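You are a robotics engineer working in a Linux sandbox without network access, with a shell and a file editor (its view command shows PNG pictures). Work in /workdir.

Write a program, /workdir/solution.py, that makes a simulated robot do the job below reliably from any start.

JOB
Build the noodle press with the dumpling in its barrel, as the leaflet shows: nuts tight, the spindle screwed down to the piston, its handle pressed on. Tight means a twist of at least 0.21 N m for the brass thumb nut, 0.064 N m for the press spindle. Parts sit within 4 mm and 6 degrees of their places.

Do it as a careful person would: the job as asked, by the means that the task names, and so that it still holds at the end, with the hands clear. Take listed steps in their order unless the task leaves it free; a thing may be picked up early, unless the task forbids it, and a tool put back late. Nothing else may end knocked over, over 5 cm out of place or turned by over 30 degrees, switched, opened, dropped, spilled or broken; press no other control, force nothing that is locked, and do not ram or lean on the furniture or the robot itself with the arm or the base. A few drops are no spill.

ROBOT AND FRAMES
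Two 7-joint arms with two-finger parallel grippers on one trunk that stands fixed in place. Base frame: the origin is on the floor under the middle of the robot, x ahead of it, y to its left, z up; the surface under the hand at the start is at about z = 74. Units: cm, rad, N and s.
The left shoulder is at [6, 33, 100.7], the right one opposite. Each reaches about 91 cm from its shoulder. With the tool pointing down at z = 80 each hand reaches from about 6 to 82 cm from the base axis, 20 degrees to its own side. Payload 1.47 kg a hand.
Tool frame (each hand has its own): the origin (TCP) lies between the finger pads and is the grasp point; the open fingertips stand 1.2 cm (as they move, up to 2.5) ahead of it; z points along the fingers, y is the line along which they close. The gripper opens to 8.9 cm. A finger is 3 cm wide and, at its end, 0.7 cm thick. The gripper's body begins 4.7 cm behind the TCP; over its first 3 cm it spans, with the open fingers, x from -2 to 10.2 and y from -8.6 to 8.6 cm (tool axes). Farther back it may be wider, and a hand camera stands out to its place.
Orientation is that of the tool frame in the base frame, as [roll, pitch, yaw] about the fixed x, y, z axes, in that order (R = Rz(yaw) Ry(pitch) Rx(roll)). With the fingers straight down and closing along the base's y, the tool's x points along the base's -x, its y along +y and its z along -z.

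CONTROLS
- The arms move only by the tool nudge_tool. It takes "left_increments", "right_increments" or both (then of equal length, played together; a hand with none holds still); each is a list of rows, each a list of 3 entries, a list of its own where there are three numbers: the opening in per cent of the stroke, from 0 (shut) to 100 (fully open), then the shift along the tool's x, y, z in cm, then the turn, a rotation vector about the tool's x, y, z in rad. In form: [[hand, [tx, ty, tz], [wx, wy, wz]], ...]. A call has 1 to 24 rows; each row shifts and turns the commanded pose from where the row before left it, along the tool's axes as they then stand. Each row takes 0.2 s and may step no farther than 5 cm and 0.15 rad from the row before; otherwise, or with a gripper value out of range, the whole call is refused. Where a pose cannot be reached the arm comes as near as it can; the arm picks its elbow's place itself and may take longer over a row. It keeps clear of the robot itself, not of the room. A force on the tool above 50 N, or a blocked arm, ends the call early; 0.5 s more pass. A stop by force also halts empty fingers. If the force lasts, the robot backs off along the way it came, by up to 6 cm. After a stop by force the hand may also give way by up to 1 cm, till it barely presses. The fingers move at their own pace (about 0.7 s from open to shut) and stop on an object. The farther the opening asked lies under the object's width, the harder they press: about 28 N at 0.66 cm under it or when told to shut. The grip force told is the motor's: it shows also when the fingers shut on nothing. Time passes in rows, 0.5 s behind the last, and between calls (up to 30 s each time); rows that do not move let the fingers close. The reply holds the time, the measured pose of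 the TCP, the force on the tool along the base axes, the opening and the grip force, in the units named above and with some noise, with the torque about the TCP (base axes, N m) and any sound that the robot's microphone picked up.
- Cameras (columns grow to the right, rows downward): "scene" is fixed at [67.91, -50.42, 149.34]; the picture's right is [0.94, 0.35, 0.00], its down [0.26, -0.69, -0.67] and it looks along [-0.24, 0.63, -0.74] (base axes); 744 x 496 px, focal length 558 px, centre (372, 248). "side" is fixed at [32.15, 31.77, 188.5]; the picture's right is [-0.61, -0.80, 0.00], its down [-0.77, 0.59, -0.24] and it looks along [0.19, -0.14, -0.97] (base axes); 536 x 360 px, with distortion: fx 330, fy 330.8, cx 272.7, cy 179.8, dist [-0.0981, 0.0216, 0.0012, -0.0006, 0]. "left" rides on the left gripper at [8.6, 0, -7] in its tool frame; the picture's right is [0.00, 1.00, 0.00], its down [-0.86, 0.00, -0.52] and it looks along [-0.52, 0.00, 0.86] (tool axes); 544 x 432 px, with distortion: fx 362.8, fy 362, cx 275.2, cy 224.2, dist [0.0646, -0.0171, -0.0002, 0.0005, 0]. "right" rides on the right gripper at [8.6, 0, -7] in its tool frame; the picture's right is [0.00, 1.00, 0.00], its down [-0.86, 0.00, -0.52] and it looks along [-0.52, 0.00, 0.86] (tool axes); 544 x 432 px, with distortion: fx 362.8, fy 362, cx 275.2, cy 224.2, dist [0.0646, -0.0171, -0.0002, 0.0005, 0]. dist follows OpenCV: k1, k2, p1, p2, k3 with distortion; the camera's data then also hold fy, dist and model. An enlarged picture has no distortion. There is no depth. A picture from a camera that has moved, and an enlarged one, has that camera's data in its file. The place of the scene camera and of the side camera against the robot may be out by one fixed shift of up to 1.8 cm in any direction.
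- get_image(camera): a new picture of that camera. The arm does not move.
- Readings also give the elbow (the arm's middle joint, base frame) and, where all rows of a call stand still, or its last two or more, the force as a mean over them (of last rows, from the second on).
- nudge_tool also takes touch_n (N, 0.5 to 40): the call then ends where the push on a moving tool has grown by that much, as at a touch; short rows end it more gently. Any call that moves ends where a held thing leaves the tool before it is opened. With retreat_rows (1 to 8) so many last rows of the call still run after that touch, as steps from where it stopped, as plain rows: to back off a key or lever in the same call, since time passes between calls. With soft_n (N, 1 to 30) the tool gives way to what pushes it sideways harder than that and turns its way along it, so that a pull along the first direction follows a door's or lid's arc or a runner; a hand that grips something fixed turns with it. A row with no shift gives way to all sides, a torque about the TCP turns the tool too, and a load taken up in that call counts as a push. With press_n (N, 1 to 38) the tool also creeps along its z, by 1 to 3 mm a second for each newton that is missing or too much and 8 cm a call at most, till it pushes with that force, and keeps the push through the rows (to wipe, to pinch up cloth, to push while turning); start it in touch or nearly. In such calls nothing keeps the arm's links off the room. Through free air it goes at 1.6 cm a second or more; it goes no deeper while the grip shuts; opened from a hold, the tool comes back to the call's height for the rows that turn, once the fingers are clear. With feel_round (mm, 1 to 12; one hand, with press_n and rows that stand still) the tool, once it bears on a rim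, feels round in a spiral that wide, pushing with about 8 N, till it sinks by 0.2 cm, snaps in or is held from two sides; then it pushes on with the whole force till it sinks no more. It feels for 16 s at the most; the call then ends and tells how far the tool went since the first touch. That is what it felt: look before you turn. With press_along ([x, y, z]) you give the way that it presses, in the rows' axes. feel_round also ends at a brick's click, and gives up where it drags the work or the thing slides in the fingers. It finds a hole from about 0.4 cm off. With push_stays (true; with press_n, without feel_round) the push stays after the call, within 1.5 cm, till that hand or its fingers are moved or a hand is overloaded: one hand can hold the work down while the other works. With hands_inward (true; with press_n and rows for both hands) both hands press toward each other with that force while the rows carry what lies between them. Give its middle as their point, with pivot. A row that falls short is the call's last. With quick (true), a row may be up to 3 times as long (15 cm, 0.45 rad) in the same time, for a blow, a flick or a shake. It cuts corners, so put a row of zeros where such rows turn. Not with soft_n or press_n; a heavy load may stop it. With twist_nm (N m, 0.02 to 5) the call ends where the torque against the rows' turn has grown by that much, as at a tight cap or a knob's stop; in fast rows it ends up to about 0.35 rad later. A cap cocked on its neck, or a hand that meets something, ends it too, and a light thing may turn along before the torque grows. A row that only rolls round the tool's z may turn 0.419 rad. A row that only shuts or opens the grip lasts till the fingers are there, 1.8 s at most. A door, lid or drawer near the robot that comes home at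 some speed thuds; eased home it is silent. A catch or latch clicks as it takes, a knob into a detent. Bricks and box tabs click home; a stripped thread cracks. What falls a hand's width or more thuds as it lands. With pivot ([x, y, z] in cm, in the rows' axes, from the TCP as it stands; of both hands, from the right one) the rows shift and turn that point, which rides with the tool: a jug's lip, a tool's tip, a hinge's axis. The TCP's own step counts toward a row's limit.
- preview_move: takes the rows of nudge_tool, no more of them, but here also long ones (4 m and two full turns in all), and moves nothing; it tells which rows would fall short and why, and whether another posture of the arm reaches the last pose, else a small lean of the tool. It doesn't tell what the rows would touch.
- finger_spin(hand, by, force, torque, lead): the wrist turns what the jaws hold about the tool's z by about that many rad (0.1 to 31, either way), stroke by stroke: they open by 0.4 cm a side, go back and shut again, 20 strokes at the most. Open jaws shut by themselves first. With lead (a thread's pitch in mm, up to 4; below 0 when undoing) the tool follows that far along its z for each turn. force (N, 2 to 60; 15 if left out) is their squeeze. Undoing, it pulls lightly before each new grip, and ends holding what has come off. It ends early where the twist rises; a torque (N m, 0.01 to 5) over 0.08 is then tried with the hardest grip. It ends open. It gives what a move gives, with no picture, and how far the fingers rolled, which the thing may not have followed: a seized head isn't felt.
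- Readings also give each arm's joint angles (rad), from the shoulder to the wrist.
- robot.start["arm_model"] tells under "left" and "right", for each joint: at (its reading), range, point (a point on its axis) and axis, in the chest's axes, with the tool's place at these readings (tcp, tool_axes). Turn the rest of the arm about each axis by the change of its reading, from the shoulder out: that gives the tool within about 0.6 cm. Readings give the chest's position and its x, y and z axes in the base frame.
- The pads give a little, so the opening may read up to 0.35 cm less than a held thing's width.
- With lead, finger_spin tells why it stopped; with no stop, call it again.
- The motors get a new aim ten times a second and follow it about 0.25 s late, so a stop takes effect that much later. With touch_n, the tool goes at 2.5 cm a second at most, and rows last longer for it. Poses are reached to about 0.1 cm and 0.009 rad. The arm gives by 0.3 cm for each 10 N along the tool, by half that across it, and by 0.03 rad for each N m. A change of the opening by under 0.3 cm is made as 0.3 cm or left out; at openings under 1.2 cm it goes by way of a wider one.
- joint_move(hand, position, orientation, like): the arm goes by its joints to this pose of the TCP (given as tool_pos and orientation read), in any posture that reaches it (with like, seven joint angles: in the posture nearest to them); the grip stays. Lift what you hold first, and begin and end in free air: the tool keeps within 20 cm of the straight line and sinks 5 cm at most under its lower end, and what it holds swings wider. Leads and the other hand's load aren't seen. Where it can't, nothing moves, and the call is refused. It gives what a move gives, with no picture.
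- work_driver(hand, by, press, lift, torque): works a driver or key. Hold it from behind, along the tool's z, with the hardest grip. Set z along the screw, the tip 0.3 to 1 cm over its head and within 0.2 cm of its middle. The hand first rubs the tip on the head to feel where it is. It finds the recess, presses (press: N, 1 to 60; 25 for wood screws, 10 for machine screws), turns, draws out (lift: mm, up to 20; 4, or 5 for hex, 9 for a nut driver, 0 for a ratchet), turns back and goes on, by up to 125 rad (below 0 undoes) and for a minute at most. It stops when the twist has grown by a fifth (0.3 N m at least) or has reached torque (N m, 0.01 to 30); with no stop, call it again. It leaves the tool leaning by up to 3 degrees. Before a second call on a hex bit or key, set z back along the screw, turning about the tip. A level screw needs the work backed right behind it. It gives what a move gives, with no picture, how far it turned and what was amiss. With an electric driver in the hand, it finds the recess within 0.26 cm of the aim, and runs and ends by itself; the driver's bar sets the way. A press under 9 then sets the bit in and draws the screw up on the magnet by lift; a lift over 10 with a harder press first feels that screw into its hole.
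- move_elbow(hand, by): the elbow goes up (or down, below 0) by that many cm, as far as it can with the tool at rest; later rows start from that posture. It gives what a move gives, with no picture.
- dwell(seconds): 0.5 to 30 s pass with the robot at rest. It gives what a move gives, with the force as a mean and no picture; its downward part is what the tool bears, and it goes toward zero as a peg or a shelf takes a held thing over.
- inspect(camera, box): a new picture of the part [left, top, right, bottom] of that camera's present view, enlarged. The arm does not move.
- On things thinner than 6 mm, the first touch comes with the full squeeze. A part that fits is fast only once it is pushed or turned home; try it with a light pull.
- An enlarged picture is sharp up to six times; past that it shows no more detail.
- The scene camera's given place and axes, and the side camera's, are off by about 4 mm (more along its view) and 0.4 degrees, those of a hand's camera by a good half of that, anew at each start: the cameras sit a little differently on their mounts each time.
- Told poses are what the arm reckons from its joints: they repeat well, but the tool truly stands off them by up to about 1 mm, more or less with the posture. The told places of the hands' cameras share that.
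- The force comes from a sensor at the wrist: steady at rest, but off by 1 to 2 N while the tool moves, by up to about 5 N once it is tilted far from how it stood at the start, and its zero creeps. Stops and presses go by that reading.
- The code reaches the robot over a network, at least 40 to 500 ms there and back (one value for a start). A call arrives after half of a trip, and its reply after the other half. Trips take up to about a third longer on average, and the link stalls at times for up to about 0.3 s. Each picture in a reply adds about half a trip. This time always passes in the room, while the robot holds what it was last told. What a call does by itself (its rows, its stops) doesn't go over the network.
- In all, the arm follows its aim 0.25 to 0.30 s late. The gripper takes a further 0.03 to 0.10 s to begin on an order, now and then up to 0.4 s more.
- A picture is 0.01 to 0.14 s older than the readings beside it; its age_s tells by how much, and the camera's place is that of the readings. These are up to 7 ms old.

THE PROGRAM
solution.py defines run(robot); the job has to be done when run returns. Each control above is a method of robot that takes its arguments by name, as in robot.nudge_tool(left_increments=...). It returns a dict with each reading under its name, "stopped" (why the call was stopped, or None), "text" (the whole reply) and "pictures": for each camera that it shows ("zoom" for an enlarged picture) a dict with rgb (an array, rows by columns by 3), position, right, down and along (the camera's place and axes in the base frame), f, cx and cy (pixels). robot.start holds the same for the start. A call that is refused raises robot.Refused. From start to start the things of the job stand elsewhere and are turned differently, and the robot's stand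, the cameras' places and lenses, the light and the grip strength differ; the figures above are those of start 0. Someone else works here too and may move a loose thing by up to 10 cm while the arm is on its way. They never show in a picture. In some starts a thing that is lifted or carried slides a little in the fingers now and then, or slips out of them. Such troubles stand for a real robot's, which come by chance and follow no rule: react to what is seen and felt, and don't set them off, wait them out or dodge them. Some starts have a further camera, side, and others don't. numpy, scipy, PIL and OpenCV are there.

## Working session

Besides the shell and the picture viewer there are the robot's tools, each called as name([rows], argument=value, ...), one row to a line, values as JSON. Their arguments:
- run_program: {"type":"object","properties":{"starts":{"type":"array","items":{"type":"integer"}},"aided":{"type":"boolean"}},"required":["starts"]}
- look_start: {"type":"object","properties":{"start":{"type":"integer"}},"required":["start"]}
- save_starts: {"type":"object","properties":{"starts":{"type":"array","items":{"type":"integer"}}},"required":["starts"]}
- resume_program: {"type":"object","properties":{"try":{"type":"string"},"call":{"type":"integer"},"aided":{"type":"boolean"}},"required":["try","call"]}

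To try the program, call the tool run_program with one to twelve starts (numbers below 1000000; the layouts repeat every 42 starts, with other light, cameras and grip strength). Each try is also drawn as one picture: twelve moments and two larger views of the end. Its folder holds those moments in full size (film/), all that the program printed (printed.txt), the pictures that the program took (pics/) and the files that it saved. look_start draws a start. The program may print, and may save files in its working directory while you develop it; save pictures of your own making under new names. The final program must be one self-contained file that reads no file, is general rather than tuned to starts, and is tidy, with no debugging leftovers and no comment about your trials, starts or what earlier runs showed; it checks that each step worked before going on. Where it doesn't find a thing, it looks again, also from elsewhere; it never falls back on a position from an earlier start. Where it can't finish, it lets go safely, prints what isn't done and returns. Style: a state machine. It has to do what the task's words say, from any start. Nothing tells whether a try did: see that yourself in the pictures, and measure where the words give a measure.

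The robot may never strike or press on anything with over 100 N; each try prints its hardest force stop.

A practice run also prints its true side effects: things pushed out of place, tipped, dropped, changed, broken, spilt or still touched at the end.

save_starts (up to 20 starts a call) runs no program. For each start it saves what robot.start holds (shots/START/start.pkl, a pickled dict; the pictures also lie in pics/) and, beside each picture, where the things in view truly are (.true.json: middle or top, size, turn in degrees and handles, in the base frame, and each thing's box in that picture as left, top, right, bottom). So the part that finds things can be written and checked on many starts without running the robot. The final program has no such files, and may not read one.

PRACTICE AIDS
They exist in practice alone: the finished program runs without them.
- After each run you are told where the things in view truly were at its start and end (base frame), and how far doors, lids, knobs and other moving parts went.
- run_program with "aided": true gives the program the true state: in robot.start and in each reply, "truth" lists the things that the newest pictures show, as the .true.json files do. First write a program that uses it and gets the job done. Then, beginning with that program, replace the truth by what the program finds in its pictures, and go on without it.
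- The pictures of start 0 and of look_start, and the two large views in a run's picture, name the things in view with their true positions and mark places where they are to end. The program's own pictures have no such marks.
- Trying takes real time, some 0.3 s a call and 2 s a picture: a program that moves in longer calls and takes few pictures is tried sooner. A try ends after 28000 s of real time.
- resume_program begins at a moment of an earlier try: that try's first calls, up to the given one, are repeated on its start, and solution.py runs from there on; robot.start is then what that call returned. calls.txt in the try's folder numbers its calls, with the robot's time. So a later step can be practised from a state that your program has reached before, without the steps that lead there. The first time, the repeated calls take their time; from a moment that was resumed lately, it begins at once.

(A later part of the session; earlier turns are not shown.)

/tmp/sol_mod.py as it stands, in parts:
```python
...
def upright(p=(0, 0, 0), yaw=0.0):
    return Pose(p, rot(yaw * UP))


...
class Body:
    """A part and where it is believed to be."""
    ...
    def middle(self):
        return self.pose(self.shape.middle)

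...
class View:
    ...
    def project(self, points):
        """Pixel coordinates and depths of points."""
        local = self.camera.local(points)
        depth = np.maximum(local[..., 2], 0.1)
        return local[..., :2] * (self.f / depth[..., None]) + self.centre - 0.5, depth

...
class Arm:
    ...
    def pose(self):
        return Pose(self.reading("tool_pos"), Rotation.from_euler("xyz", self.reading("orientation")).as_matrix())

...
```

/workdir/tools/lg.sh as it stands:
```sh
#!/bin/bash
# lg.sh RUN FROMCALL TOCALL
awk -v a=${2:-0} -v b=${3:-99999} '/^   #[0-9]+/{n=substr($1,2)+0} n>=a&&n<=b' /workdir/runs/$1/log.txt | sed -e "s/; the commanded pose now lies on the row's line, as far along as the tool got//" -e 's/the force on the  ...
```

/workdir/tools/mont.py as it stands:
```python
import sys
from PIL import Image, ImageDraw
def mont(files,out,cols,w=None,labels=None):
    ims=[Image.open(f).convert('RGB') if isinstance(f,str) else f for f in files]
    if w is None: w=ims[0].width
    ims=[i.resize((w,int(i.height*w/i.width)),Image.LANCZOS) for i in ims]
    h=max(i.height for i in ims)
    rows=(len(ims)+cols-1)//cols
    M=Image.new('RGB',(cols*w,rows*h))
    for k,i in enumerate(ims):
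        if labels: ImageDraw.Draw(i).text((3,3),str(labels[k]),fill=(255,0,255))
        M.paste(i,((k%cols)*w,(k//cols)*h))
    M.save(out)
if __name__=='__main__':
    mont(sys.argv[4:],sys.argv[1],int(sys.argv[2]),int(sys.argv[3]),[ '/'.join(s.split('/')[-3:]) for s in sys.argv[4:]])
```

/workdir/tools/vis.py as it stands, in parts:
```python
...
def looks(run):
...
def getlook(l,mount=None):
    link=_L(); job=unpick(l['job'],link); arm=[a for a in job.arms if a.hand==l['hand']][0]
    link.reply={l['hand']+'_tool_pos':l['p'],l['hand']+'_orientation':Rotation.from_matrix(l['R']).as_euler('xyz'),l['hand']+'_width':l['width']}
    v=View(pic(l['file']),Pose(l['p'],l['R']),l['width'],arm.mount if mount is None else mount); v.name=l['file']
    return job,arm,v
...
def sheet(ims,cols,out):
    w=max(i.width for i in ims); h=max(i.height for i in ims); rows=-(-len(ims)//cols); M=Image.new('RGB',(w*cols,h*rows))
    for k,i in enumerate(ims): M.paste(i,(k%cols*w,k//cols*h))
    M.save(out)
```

View /workdir/runs/047_start84/film.png

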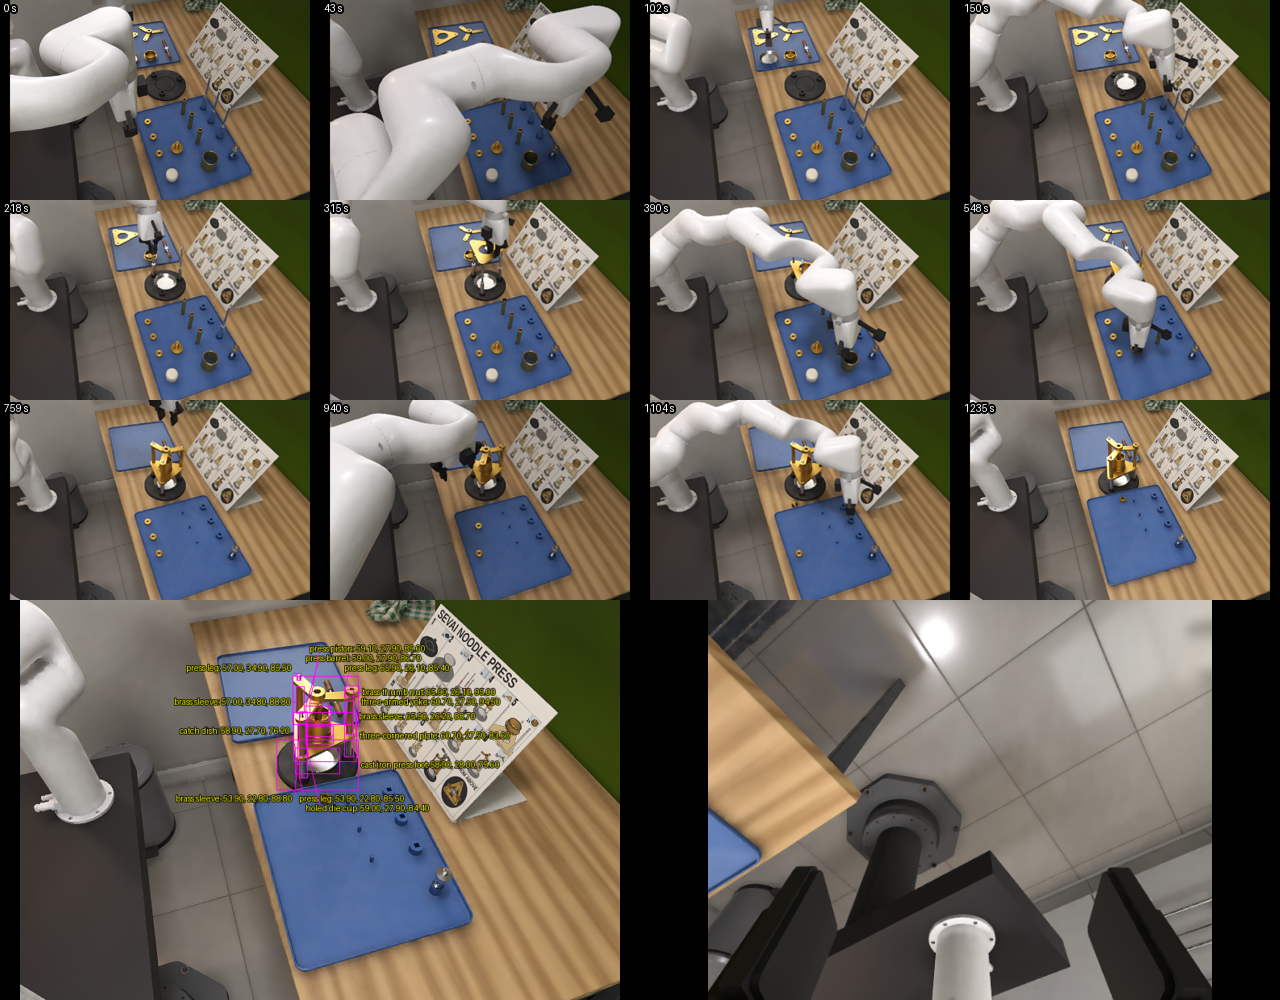

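```bash
cd /workdir; tools/lg.sh 047_start84 392 502 | cut -c1-175 | grep -v "like 0.00" | awk '!/track nut/ || $NF>0.4'
```

```text
 #392 [914.6] L nudge 1 p[68.33 25.05 97.05] f[1.8 -0.7 3.5] t[0.03 0.05 0.05] w2.72 g27.9 q[-0.29 1.25 2.56] 
 #393 [915.8] L nudge 1 p[68.3 25.08 97.04] f[1.5 -1.2 2.4] t[0.15 0.08 0.27] w2.72 g27.4 q[-0.28 1.25 2.47] 
 #394 [918.1] L nudge 6 p[68.32 25.05 100.55] f[0.5 -0.6 1.] t[0.09 0.04 -0.05] w4.45 g0.0 q[-0.28 1.14 2.47] 
CHOOSE nut call 394 t 918 
REACH nut call 394 t 918 left lean 0 facing 0->0 
 #395 [919.5] L nudge 1 p[68.31 25.03 100.55] f[0.5 -0.8 0.8] t[0.12 0.04 -0.05] w4.45 g0.0 q[-0.28 1.14 2.47] 
 #396 [924.7] L nudge 21 p[47.07 -0.72 83.63] f[0.6 -0.3 1.2] t[0.06 0.04 -0.05] w4.45 g0.0 q[0.17 1.96 0.75] 
 track nut d[0.06 -0.24 0.] r[0. 0. 0.] -> [47.19 -1.09 74.4] yaw 0.0 like 0.72
 #398 [927.0] L nudge 3 p[47.15 -1.12 80.75] f[0.6 -0.6 0.7] t[0.08 0.05 -0.05] w4.45 g0.0 q[0.17 1.97 0.76] 
TROUBLE it is not where it was
RECOVER nut call 399 t 927 
SEARCH nut call 399 t 927 
 #400 [929.3] R nudge 1 p[43.99 -58.99 109.9] f[-0.1 -0.8 -0.7] t[0.14 -0.03 0.] w8.84 g0.0 q[-0.45 1.73 0.03] 
 #401 [934.4] L nudge 20 p[43.74 59.02 109.95] f[0.7 -0.6 1.] t[0.09 0.06 -0.05] w4.45 g0.0 q[-0.47 1.73 0.02] 
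 #402 [939.6] R nudge 21 p[44.78 6.37 105.15] f[-0.2 -1. -0.5] t[0.18 -0.03 -0.02] w8.84 g0.0 q[0.16 1.59 -1.17] 
 #404 [945.2] R nudge 20 p[53.81 -5.33 105.23] f[0.3 -0.8 -0.6] t[0.12 0.03 0.01] w8.84 g0.0 q[-0.03 1.58 1.19] 
 #406 [949.6] R nudge 14 p[44.73 -2.98 104.02] f[0.4 -0.4 -0.5] t[0.08 0.02 0.04] w8.84 g0.1 q[-0.16 2.35 0.07] 
 track nut d[-0.01 0. -0.11] r[0.24 -0.05 0.] -> [50.74 3.25 74.29] yaw 0.0 like 0.86
 track nut d[0. 0.03 0.01] r[0.81 -0.21 -0.] -> [47.11 -8.34 74.41] yaw -0.0 like 0.88
CHOOSE nut call 407 t 950 
REACH nut call 407 t 950 left lean 0 facing 330->0 
 #408 [954.9] L nudge 1 p[43.76 58.98 109.94] f[0.4 -0.5 1.] t[0.07 0.03 -0.05] w4.45 g0.1 q[-0.47 1.73 0.02] 
 #409 [959.3] R nudge 17 p[43.89 -59.05 109.87] f[0. -0.8 -0.5] t[0.13 -0.01 -0.01] w8.84 g0.0 q[-0.79 1.73 0.04] 
 #410 [964.6] L nudge 18 p[50.82 3.32 83.76] f[0.4 -0.4 0.9] t[0.07 0.01 -0.05] w4.45 g0.2 q[0.14 1.93 0.12] 
 track nut d[0.02 -0.25 0.] r[0. 0. 0.] -> [50.78 3. 74.4] yaw 0.0 like 0.71
 #412 [967.7] L nudge 3 p[50.8 2.92 80.78] f[0.7 -0.2 1.1] t[0.03 0.06 -0.05] w4.45 g0.0 q[0.14 1.94 0.13] 
 track nut d[0.03 -0.03 0.] r[0. 0. 0.] -> [50.8 2.97 74.4] yaw 0.0 like 0.74
GRASP nut call 413 t 968 
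 #414 [971.1] L nudge 9 {touch_n: 7} p[50.76 2.99 77.17] f[0.6 -0.4 1.] t[0.06 0.05 -0.04] w4.45 g0.0 q[0.14 1.96 0.13] 
 #415 [972.9] L nudge 1 p[50.78 2.98 77.18] f[0.7 -0.2 1.1] t[0.02 0.07 -0.04] w2.81 g27.8 q[0.14 1.96 0.13] 
 #416 [974.9] L nudge 5 p[50.75 2.96 80.64] f[0.5 -0.4 0.] t[0.07 0.04 -0.05] w2.81 g28.0 q[0.15 1.95 0.12] 
ALIGN nut call 416 t 975 
 #417 [977.9] L nudge 13 p[53.94 16.69 100.72] f[0.6 -0.4 0.8] t[0.06 0.05 -0.04] w0.0 g21.8 q[0.05 1.81 0.06] heard: thud | stopped in row 8 : the held thing left the tool
TROUBLE the left hand fell short: stopped in row 8 : the held thing left the tool
RECOVER nut call 417 t 978 
 #418 [980.5] L nudge 6 p[53.94 16.67 104.35] f[0.6 -0.2 1.] t[0.02 0.05 -0.05] w4.45 g0.1 q[0.05 1.71 0.06] 
SEARCH nut call 418 t 980 
 #419 [982.0] L nudge 1 p[53.94 16.71 104.34] f[0.8 -0.3 0.8] t[0.04 0.07 -0.05] w8.87 g0.1 q[0.05 1.71 0.06] 
 #420 [985.4] L nudge 12 p[58.88 22.74 105.2] f[1. -0.4 0.8] t[0.04 0.12 -0.02] w8.87 g0.0 q[-0.03 1.65 1.19] 
 #422 [991.0] L nudge 20 p[54.14 8.79 105.17] f[0.7 -0.5 1.3] t[0.11 0.07 -0.07] w8.87 g0.0 q[0.14 1.65 -1.18] 
 #424 [995.4] L nudge 14 p[50.86 17.74 103.96] f[1.2 -0.6 1.6] t[0.12 0.23 -0.05] w8.87 g0.0 q[0.23 2.4 -0.11] 
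 track nut d[-0.01 -0. 0.13] r[0.08 0.29 0.] -> [52.51 14.22 74.13] yaw 0.0 like 0.54
 track nut d[0.01 0.04 0.24] r[-0.49 -0.04 -0.] -> [67.68 23.93 75.64] yaw -0.0 like 0.55
CHOOSE nut call 425 t 995 
REACH nut call 425 t 995 left lean 10 facing 0->0 
 #426 [1001.7] L nudge 1 p[50.87 17.72 103.96] f[1.4 -0.4 1.3] t[0.09 0.24 -0.06] w4.36 g0.1 q[0.23 2.4 -0.11] 
 #427 [1004.3] L nudge 8 p[51.57 14.15 83.52] f[1.2 -0.4 1.] t[0.05 0.17 -0.04] w4.36 g0.1 q[0.4 2.28 0.62] 
TROUBLE it is not where it was
RECOVER nut call 428 t 1004 
 #429 [1007.1] L nudge 6 p[50.94 14.15 87.04] f[0.9 -0.3 0.7] t[0.05 0.11 -0.05] w4.36 g0.1 q[0.42 2.28 0.56] 
SEARCH nut call 429 t 1007 
 #430 [1008.7] L nudge 1 p[50.95 14.14 87.02] f[1. -0.3 0.9] t[0.05 0.13 -0.05] w8.87 g0.0 q[0.42 2.28 0.56] 
 #431 [1011.5] L nudge 9 p[58.29 19.97 105.27] f[1.3 -0.3 0.6] t[0.04 0.16 -0.02] w8.87 g0.1 q[0.33 1.65 1.23] 
 #433 [1017.1] L nudge 20 p[52.86 6.1 105.1] f[0.7 -0.9 1.] t[0.17 0.07 -0.07] w8.87 g0.0 q[0.49 1.65 -1.13] 
 #435 [1021.4] L nudge 14 p[50.12 15.37 103.95] f[1.3 -0.7 1.5] t[0.13 0.24 -0.06] w8.87 g0.1 q[0.52 2.38 -0.29] 
 track nut d[-0.02 -0.08 -0.1] r[8.32 -1.06 0.01] -> [67.79 24.4 75.3] yaw 0.0 like 0.60
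 #437 [1026.5] R nudge 1 p[43.9 -59.01 109.86] f[0.3 -0.9 -0.8] t[0.15 0.04 -0.01] w8.84 g0.1 q[-0.79 1.73 0.05] 
 #438 [1030.4] L nudge 14 p[43.87 59. 110.03] f[0.6 -0.5 0.8] t[0.08 0.05 -0.05] w8.87 g0.0 q[0.1 1.72 -0.01] 
 #439 [1035.6] R nudge 20 p[58.62 1.58 105.16] f[0.1 -0.8 -0.6] t[0.16 0. -0.02] w8.84 g0.0 q[-0.24 1.12 -1.24] 
 #441 [1041.1] R nudge 20 p[65.3 -11.73 105.16] f[0.5 -0.6 -0.8] t[0.09 0.06 -0.01] w8.84 g0.1 q[-0.69 1.14 0.99] 
 #443 [1045.5] R nudge 14 p[56.71 -7.74 104.01] f[0.7 -0.2 0.1] t[0.04 0.07 0.03] w8.84 g0.1 q[-0.65 2.09 0.05] 
 track nut d[-0.01 0.01 -0.03] r[0.48 -0.5 -0.] -> [47.12 -8.35 74.37] yaw -0.0 like 0.86
 track nut d[-0.06 -0.05 0.27] r[0.15 0.18 -0.] -> [72.15 -8.4 74.67] yaw -0.0 like 0.67
 track nut d[-0.07 0.01 0.2] r[-0.32 0. 0.] -> [72.18 -0.9 74.6] yaw 0.0 like 0.61
 track nut d[-0.05 -0.01 0.14] r[-0.15 0.01 0.] -> [72.23 6.64 74.54] yaw 0.0 like 0.62
 track nut d[0.06 0.02 0.01] r[-0.05 -0.02 0.] -> [72.28 -17.82 74.41] yaw 0.0 like 0.45
 track nut d[-0. 0.03 -0.06] r[-0.06 0.09 0.] -> [52.54 14.71 73.94] yaw 0.0 like 0.41
 #445 [1050.7] L nudge 1 p[43.87 58.97 110.04] f[1.1 -0.4 0.9] t[0.07 0.13 -0.05] w8.87 g0.0 q[0.1 1.72 -0.01] 
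 #446 [1055.0] R nudge 16 p[44.08 -58.97 110.1] f[0.3 -1.5 -0.6] t[0.24 0.03 -0.03] w8.84 g0.1 q[-1.22 1.71 0.14] 
 #447 [1058.3] L nudge 11 p[58.51 66.61 105.14] f[1. -0.5 1.2] t[0.05 0.11 -0.03] w8.87 g0.0 q[0.04 1.18 1.2] 
 #449 [1064.0] L nudge 20 p[64.8 53.36 105.29] f[0.9 -0.7 1.2] t[0.13 0.13 -0.06] w8.87 g0.0 q[0.5 1.18 -1.06] 
 #451 [1068.3] L nudge 14 p[56.43 57.48 103.99] f[2. -0.2 1.3] t[-0.02 0.3 0.02] w8.87 g0.2 q[0.39 2.12 -0.05] 
 track nut d[0.01 0.06 0.97] r[-17.27 -17.2 -0.01] -> [81.67 38.58 74.97] yaw -0.0 like 0.52
 #453 [1073.1] L nudge 1 p[56.45 57.46 103.98] f[1.9 -0.1 1.2] t[-0.01 0.29 0.01] w8.87 g0.1 q[0.39 2.12 -0.05] 
 #454 [1076.1] L nudge 9 p[64.94 31.93 105.03] f[1.4 -0.2 0.7] t[0.01 0.17 -0.02] w8.87 g0.1 q[0.72 1.38 1.36] 
 #456 [1081.7] L nudge 20 p[62.64 17.31 105.21] f[1.2 -0.9 0.9] t[0.15 0.15 -0.08] w8.87 g0.1 q[1.2 1.4 -0.85] 
 #458 [1086.0] L nudge 14 p[57.91 25.39 103.98] f[1.6 -0.2 1.3] t[0.06 0.26 -0.05] w8.87 g0.1 q[2.23 2.22 0.33] 
 track nut d[-0.06 -0.03 -0.28] r[-17.11 -10.33 0.01] -> [72.12 6.2 74.12] yaw 0.0 like 0.69
 track nut d[-0. 0.31 -0.19] r[-17.6 -13.91 -0.03] -> [72.14 -1.03 74.21] yaw -0.0 like 0.81
CHOOSE nut call 459 t 1086 
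REACH nut call 459 t 1086 left lean -10 facing 330->0 
 #460 [1090.9] L nudge 1 p[57.91 25.35 103.98] f[1.5 -0.6 1.3] t[0.1 0.25 -0.02] w4.45 g0.1 q[2.23 2.22 0.33] 
 #461 [1094.4] L nudge 12 p[44.01 59.07 110.06] f[1.2 -0.7 0.7] t[0.12 0.14 -0.06] w4.45 g0.0 q[1.84 1.71 0.22] 
 #462 [1095.5] L nudge 1 p[44.03 59.05 110.07] f[1.2 -0.8 0.9] t[0.12 0.14 -0.06] w4.45 g0.0 q[1.84 1.71 0.22] 
 #463 [1098.7] L joint p[43.95 58.95 109.99] f[1. -0.6 0.9] t[0.1 0.11 -0.06] w4.45 g0.1 q[0.04 1.72 0.] 
 #464 [1104.1] L nudge 21 p[71.24 0.38 83.8] f[1.1 -0.6 1.1] t[0.13 0.15 -0.1] w4.45 g0.1 q[0.42 1.06 -0.03] 
 #465 [1105.2] L nudge 1 p[71.4 0.48 83.67] f[1. -0.8 1.] t[0.16 0.12 -0.09] w4.45 g0.1 q[0.42 1.06 -0.04] 
 track nut d[-0.15 -0.23 0.] r[0. 0. 0.] -> [72. -1.26 74.21] yaw -0.0 like 0.48
 #467 [1107.6] L nudge 3 p[71.19 0.29 80.55] f[1.5 -0.8 1.3] t[0.15 0.19 -0.09] w4.45 g0.0 q[0.41 1.06 -0.04] 
 track nut d[0.41 -0.42 0.] r[0. 0. 0.] -> [72.41 -1.68 74.21] yaw -0.0 like 0.41
TROUBLE it is not where it was
RECOVER nut call 468 t 1108 
 #469 [1110.4] L nudge 6 p[70.88 1.01 83.96] f[1. -1.1 0.4] t[0.18 0.12 -0.09] w4.45 g0.0 q[0.42 1.09 -0.04] 
SEARCH nut call 469 t 1110 
 #470 [1111.6] R nudge 1 p[44.08 -58.9 110.08] f[0. -1.1 -0.5] t[0.18 -0.01 0.] w8.84 g0.0 q[-1.21 1.72 0.14] 
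 #471 [1116.8] L nudge 21 p[43.66 58.77 110.28] f[1.2 -0.8 0.8] t[0.12 0.15 -0.06] w4.45 g0.1 q[-0.06 1.73 0.01] 
 #472 [1117.9] L nudge 1 p[44.01 58.93 110.] f[0.7 -0.5 0.7] t[0.08 0.06 -0.06] w4.45 g0.1 q[-0.06 1.72 0.] 
 #473 [1119.1] R nudge 1 p[44.07 -58.9 110.08] f[0. -1. -0.5] t[0.17 0. 0.] w8.84 g0.0 q[-1.21 1.72 0.14] 
 #474 [1121.7] R joint p[43.99 -58.91 109.92] f[-0.2 -0.7 -0.5] t[0.12 -0.03 0.] w8.84 g0.1 q[-0.1 1.72 0.01] 
 #475 [1126.5] R nudge 19 p[68.24 -9.2 105.11] f[0. -0.2 -0.1] t[0.05 -0.01 0.02] w8.84 g0.1 q[0.37 1.64 -1.12] 
 #477 [1130.2] R nudge 11 p[63.92 -0.25 105.04] f[1. -0.2 0.3] t[0.05 0.13 0.01] w8.84 g0.0 q[-0.11 1.64 1.18] 
 #479 [1133.4] R nudge 8 p[69.53 -3.08 103.9] f[0.3 -0.3 -0.2] t[0.06 0.02 0.02] w8.84 g0.0 q[0.15 1.5 0.04] 
 track nut d[-0.05 -0.05 0.54] r[4.02 -0.29 -0.01] -> [72.15 6.73 74.94] yaw -0.0 like 0.71
 track nut d[0.01 -0.01 0.06] r[-0.04 -0.34 0.] -> [72.19 -0.83 74.46] yaw 0.0 like 0.72
 track nut d[-0.01 0. 0.06] r[-0.03 0.05 -0.] -> [72.14 -8.42 74.46] yaw -0.0 like 0.69
 track nut d[-0.01 0. -0.01] r[0.1 -0.13 0.] -> [72.33 -17.5 74.39] yaw 0.0 like 0.59
 track nut d[0.07 0.5 0.05] r[-0.59 0.3 -0.] -> [72.48 -1.17 74.26] yaw 0.1 like 0.72
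CHOOSE nut call 480 t 1133 
REACH nut call 480 t 1133 left lean 20 facing 0->330 
 #481 [1138.7] L nudge 1 p[43.99 58.93 109.99] f[1.1 -0.8 0.7] t[0.12 0.13 -0.06] w4.45 g0.0 q[-0.06 1.72 0.] 
 #482 [1143.3] R nudge 18 p[43.92 -58.93 110.3] f[0.3 -0.9 -0.7] t[0.16 0.04 0.] w8.84 g0.0 q[-0.38 1.71 0.02] 
 #483 [1144.4] R nudge 1 p[43.98 -58.9 110.03] f[0.1 -1.1 -0.7] t[0.19 0.01 0.] w8.84 g0.1 q[-0.38 1.73 0.02] 
 #484 [1150.1] L nudge 22 p[70.41 -0.91 84.13] f[1.6 -0.5 1.] t[0.08 0.24 -0.04] w4.45 g0.1 q[0.36 1.29 0.87] 
 #485 [1151.2] L nudge 1 p[70.26 -0.83 83.9] f[1.6 -0.5 1.2] t[0.08 0.25 -0.04] w4.45 g0.0 q[0.35 1.3 0.88] 
 track nut d[-0.03 -0.34 0.] r[0. 0. 0.] -> [72.15 -1.17 74.4] yaw 0.0 like 0.68
 #487 [1153.7] L nudge 3 p[70.29 -1.19 80.89] f[1.6 -0.6 1.4] t[0.09 0.25 -0.04] w4.45 g0.1 q[0.34 1.28 0.89] 
 track nut d[0. 0.02 0.] r[0. 0. 0.] -> [72.16 -1.15 74.4] yaw 0.0 like 0.59
GRASP nut call 488 t 1154 
 #489 [1157.1] L nudge 9 {touch_n: 7} p[71.53 -1.09 77.59] f[1.8 -0.4 1.5] t[0.06 0.27 -0.04] w4.45 g0.0 q[0.31 1.2 0.88] 
 #490 [1158.4] L nudge 1 p[71.5 -1.06 77.56] f[1.9 -0.5 1.5] t[0.28 0.33 -0.08] w2.81 g28.0 q[0.31 1.21 0.89] 
 #491 [1160.3] L nudge 5 p[71.44 -1.06 81.03] f[1.9 -0.7 -3.1] t[0.04 0.37 -0.07] w2.81 g27.9 q[0.32 1.22 0.86] 
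ALIGN nut call 491 t 1160 
 #492 [1163.3] L nudge 14 p[61.69 20.47 102.87] f[1.4 -0.2 1.2] t[0.05 0.24 -0.08] w0.0 g22.8 q[0.64 1.91 -0.13] heard: thud | stopped in row 10 : the held thing left the tool
TROUBLE the left hand fell short: stopped in row 10 : the held thing left the tool
RECOVER nut call 492 t 1163 
 #493 [1165.8] L nudge 6 p[60.5 20.82 106.22] f[1.3 -0.7 1.4] t[0.13 0.21 -0.07] w4.36 g0.1 q[0.62 1.88 -0.16] 
SEARCH nut call 493 t 1166 
 #494 [1167.5] L nudge 1 p[60.48 20.85 106.22] f[1.5 -0.3 1.1] t[0.07 0.22 -0.08] w8.84 g0.0 q[0.62 1.88 -0.16] 
 #495 [1171.0] L nudge 13 p[66.57 26.85 105.16] f[1.5 -0.3 1.1] t[0.01 0.2 -0.02] w8.84 g0.0 q[0.44 1.28 1.29] 
 #497 [1176.6] L nudge 20 p[63.36 12.55 105.2] f[0.9 -0.7 1.] t[0.13 0.09 -0.08] w8.84 g0.2 q[0.95 1.27 -0.92] 
 #499 [1181.0] L nudge 14 p[59.21 20.89 104.02] f[2. -1. 1.6] t[0.14 0.33 -0.03] w8.84 g0.0 q[0.98 2.16 -0.24] 
 track nut d[0.15 0.03 1.5] r[-5.18 4.58 0.02] -> [56.46 14.93 75.5] yaw 0.0 like 0.87
 track nut d[-0.08 0.08 1.19] r[7.97 2.46 0.01] -> [70.09 5.15 75.59] yaw 0.0 like 0.53
 track nut d[-0.03 -0.01 1.45] r[6.02 -0.02 -0.] -> [70.43 12.57 75.85] yaw -0.0 like 0.56
CHOOSE nut call 500 t 1181 
TROUBLE no hand can bring the nut to the press
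RECOVER nut call 500 t 1181 
SEARCH nut call 500 t 1181 
 #501 [1189.2] L nudge 1 p[59.22 20.9 104.01] f[1.7 -0.6 1.5] t[0.11 0.29 -0.04] w8.84 g0.1 q[0.98 2.16 -0.24] 
 #502 [1192.8] L nudge 13 p[61.48 20.95 105.18] f[1.4 -0.6 0.9] t[0.08 0.18 -0.01] w8.84 g0.0 q[1.04 1.48 1.42] 
```

```bash
cd /workdir; cat > /tmp/s84.py <<'E'
import sys; sys.path.insert(0,'/workdir/tools')
from vis import *
L=looks('047_start84'); ims=[]
for n in (421,423,425,428):
    job,arm,v=getlook(L[n]); b=Body('nut',upright([52.5,14.3,74.1]))
    uv=v.project(b.middle[None])[0][0]; h=60 if n<428 else 130
    im=Image.open(v.name).convert('RGB').crop((int(uv[0]-h),int(uv[1]-h),int(uv[0]+h),int(uv[1]+h))).resize((420,420),Image.BICUBIC); ims.append(im)
sheet(ims,4,'/workdir/v/a.png')
print([(t.pose.p,t.half,t.pose.yaw) for t in job.scene.trays])
E
python3 /tmp/s84.py; tools/lg.sh 047_start84 176 216 | cut -c1-190 | grep -v "like 0.00"
```

```text
[(array([59.6 , -6.25,  0.  ]), array([16.8 , 19.35]), 0.0), (array([59.276, 58.84 ,  0.   ]), array([16.969, 19.489]), -0.07677148609300155)]
 #176 [439.2] L nudge 15 p[48.7 -17.93 85.76] f[0. -0.5 0.4] t[0.06 -0.02 -0.04] w5.83 g0.0 q[0.52 1.21 0.82] 
 track dumpling d[0.01 -0.25 0.] r[0. 0. 0.] -> [48.65 -18.12 74.4] yaw 0.0 like 0.97
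 #178 [441.6] L nudge 3 p[48.67 -18.16 82.69] f[0. -0.1 0.] t[0.01 -0.02 -0.04] w5.83 g0.1 q[0.51 1.22 0.82] 
 track dumpling d[0.01 0.02 0.] r[0. 0. 0.] -> [48.66 -18.1 74.4] yaw 0.0 like 0.96
GRASP dumpling call 179 t 442 
 #180 [445.3] L nudge 10 {touch_n: 7} p[48.6 -18.08 78.49] f[0. -0.4 0.3] t[0.05 -0.02 -0.04] w5.83 g0.1 q[0.48 1.24 0.83] 
 #181 [446.6] L nudge 1 p[48.61 -18.07 78.61] f[-0.2 0.1 1.7] t[0.05 0. -0.04] w3.8 g1.9 q[0.48 1.24 0.83] 
 #182 [448.5] L nudge 5 p[48.6 -18.11 82.08] f[-0.6 -0.4 -0.4] t[0.06 -0.11 -0.04] w3.8 g2.8 q[0.49 1.22 0.82] 
ALIGN dumpling call 182 t 448 
 #183 [452.8] L nudge 17 p[58.01 24.91 101.79] f[-0.2 -0.2 0.1] t[0.03 -0.04 -0.05] w3.67 g0.2 q[0.39 1.7 0.2] heard: thud | stopped in row 16 : the held thing left the tool
TROUBLE the left hand fell short: stopped in row 16 : the held thing left the tool
RECOVER dumpling call 183 t 453 
ALIGN dumpling call 184 t 453 
 #185 [455.2] L nudge 4 p[58.05 24.95 97.5] f[0. -0.4 0.2] t[0.05 0. -0.04] w3.67 g0.1 q[0.38 1.79 0.2] 
 track foot+ d[0.02 0.04 -0.] r[0. 0. -0.01] -> [61.16 24.91 74.] yaw -0.1 like 0.77
 fit barrel d[0. 0.02 -0.] r[0. 0. 0.] -> [61.17 24.96 83.6] top [61.17 24.96 89.78] yaw -0.1 like 0.82
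 #188 [460.9] L nudge 14 {touch_n: 7} p[61.07 24.95 94.91] f[-0.5 -0.3 0.4] t[0.03 -0.08 -0.05] w3.67 g0.0 q[0.37 1.69 0.23] 
 track foot+ d[0.02 -0.03 -0.] r[0. 0. -0.16] -> [61.18 24.88 74.] yaw -0.3 like 0.73
 fit barrel d[0.06 0.05 -0.] r[0. 0. -0.] -> [61.25 24.98 83.6] top [61.25 24.98 89.78] yaw -0.3 like 0.71
SEAT dumpling call 190 t 461 
 #191 [464.2] L nudge 2 {touch_n: 7} p[61.21 24.97 94.53] f[-0.2 -0.1 0.3] t[0. -0.04 -0.04] w3.67 g0.0 q[0.37 1.71 0.22] 
 #192 [468.3] L nudge 16 {touch_n: 5} p[61.25 24.96 92.89] f[-0.1 0. 0.4] t[-0.01 -0.03 -0.03] w3.67 g0.0 q[0.36 1.73 0.23] 
TROUBLE it is not in the fingers
RECOVER dumpling call 193 t 468 
RELEASE dumpling call 194 t 468 
 #195 [472.0] L nudge 6 p[61.21 24.97 97.01] f[-0.2 -0.5 0.] t[0.06 -0.04 -0.05] w5.8 g0.1 q[0.36 1.66 0.22] 
CHECK dumpling call 195 t 472 
 #197 [475.0] L nudge 7 p[64.5 26.84 105.73] f[-0.3 -0.2 0.] t[0.01 -0.05 -0.04] w5.8 g0.1 q[0.27 1.24 0.72] 
 track foot+ d[-0.02 0.02 -0.] r[0. 0. -0.05] -> [61.16 24.9 74.] yaw -0.3 like 0.73
 fit dumpling d[-0.08 0.08 -0.] r[-0.22 -0.21 0.] -> [61.15 25.07 83.6] top [61.14 25.09 87.] yaw -0.3 like 0.04
TROUBLE it is not in its place
RECOVER dumpling call 198 t 475 
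SEARCH dumpling call 198 t 475 
 #199 [478.6] L nudge 1 p[64.5 26.85 105.71] f[-0.3 -0.2 0.1] t[0.01 -0.05 -0.05] w8.87 g0.0 q[0.27 1.24 0.72] 
 #200 [481.1] L nudge 8 p[64.91 31.95 105.19] f[0. -0.2 0.] t[0.02 -0.02 -0.05] w8.87 g0.0 q[0.16 1.4 1.22] 
 #202 [486.7] L nudge 20 p[62.83 17.27 105.14] f[-0.4 -0.4 0.3] t[0.06 -0.07 -0.03] w8.87 g0.0 q[0.56 1.4 -1.06] 
 #204 [491.0] L nudge 14 p[58.05 25.47 104.02] f[0.6 -0.5 0.6] t[0.06 0.1 -0.03] w8.87 g0.0 q[0.5 2.23 -0.14] 
 track dumpling d[0.06 -0.04 0.15] r[-1.29 0.14 -0.] -> [49.37 15.11 74.15] yaw -0.0 like 0.81
 track dumpling d[-0.04 0. 0.09] r[0.16 0.32 0.] -> [72.18 40.38 74.49] yaw 0.0 like 0.45
 track dumpling d[0.22 0.31 -0.03] r[9.98 -13.46 -0.01] -> [46.14 11.06 74.37] yaw -0.0 like 0.36
 track dumpling d[-0.05 -0. 1.05] r[0.11 2.22 -0.] -> [61.18 24.99 84.65] yaw -0.4 like 0.32
CHOOSE dumpling call 205 t 491 
REACH dumpling call 205 t 491 left lean -15 facing 270->0 
 #206 [496.1] L nudge 1 p[58.06 25.47 104.04] f[0.1 -0.3 0.6] t[0.04 0.03 -0.03] w5.8 g0.0 q[0.5 2.23 -0.14] 
 #207 [501.3] L nudge 21 p[49.32 13.59 85.45] f[0.1 -0.4 0.4] t[0.02 -0.02 -0.05] w5.8 g0.0 q[0.64 2.04 -0.74] 
 track dumpling d[0.05 0.08 0.] r[0. 0. 0.] -> [49.37 15.23 74.] yaw 0.0 like 0.88
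 #209 [503.6] L nudge 3 p[49.31 13.79 82.37] f[0. 0.1 -0.2] t[-0.03 -0.01 -0.05] w5.8 g0.0 q[0.61 2.06 -0.7] 
 track dumpling d[-0.01 0.07 0.] r[0. 0. 0.] -> [49.36 15.29 74.] yaw 0.0 like 0.85
GRASP dumpling call 210 t 504 
 #211 [507.2] L nudge 10 {touch_n: 7} p[49.4 14.91 78.47] f[-0.1 -0.2 0.3] t[-0.01 -0.04 -0.05] w5.8 g0.1 q[0.56 2.09 -0.65] 
 #212 [508.6] L nudge 1 p[49.41 14.96 78.49] f[0.4 -0.3 1.1] t[0.03 -0.03 -0.04] w3.8 g2.5 q[0.56 2.09 -0.65] 
 #213 [510.5] L nudge 5 p[49.39 14.93 81.97] f[0.3 -0.1 -0.9] t[0.01 0.02 -0.04] w3.76 g1.2 q[0.59 2.08 -0.71] 
ALIGN dumpling call 213 t 510 
 #214 [515.0] L nudge 17 p[61.56 24.94 100.84] f[-0.5 -0.8 -0.6] t[0.09 -0.08 -0.07] w3.76 g2.5 q[0.35 1.1 0.22] 
 track foot+ d[0.03 -0. -0.] r[0. 0. 0.15] -> [61.19 24.9 74.] yaw -0.2 like 0.73
 fit barrel d[0. -0. 0.] r[0. 0. -0.] -> [61.27 24.99 83.6] top [61.27 24.99 89.78] yaw -0.2 like 0.76
 #216 [520.5] L nudge 17 {touch_n: 7} p[61.62 24.98 95.23] f[-0.8 -0.8 -0.6] t[0.1 -0.12 -0.07] w3.76 g1.8 q[0.38 1.27 0.24] 
```

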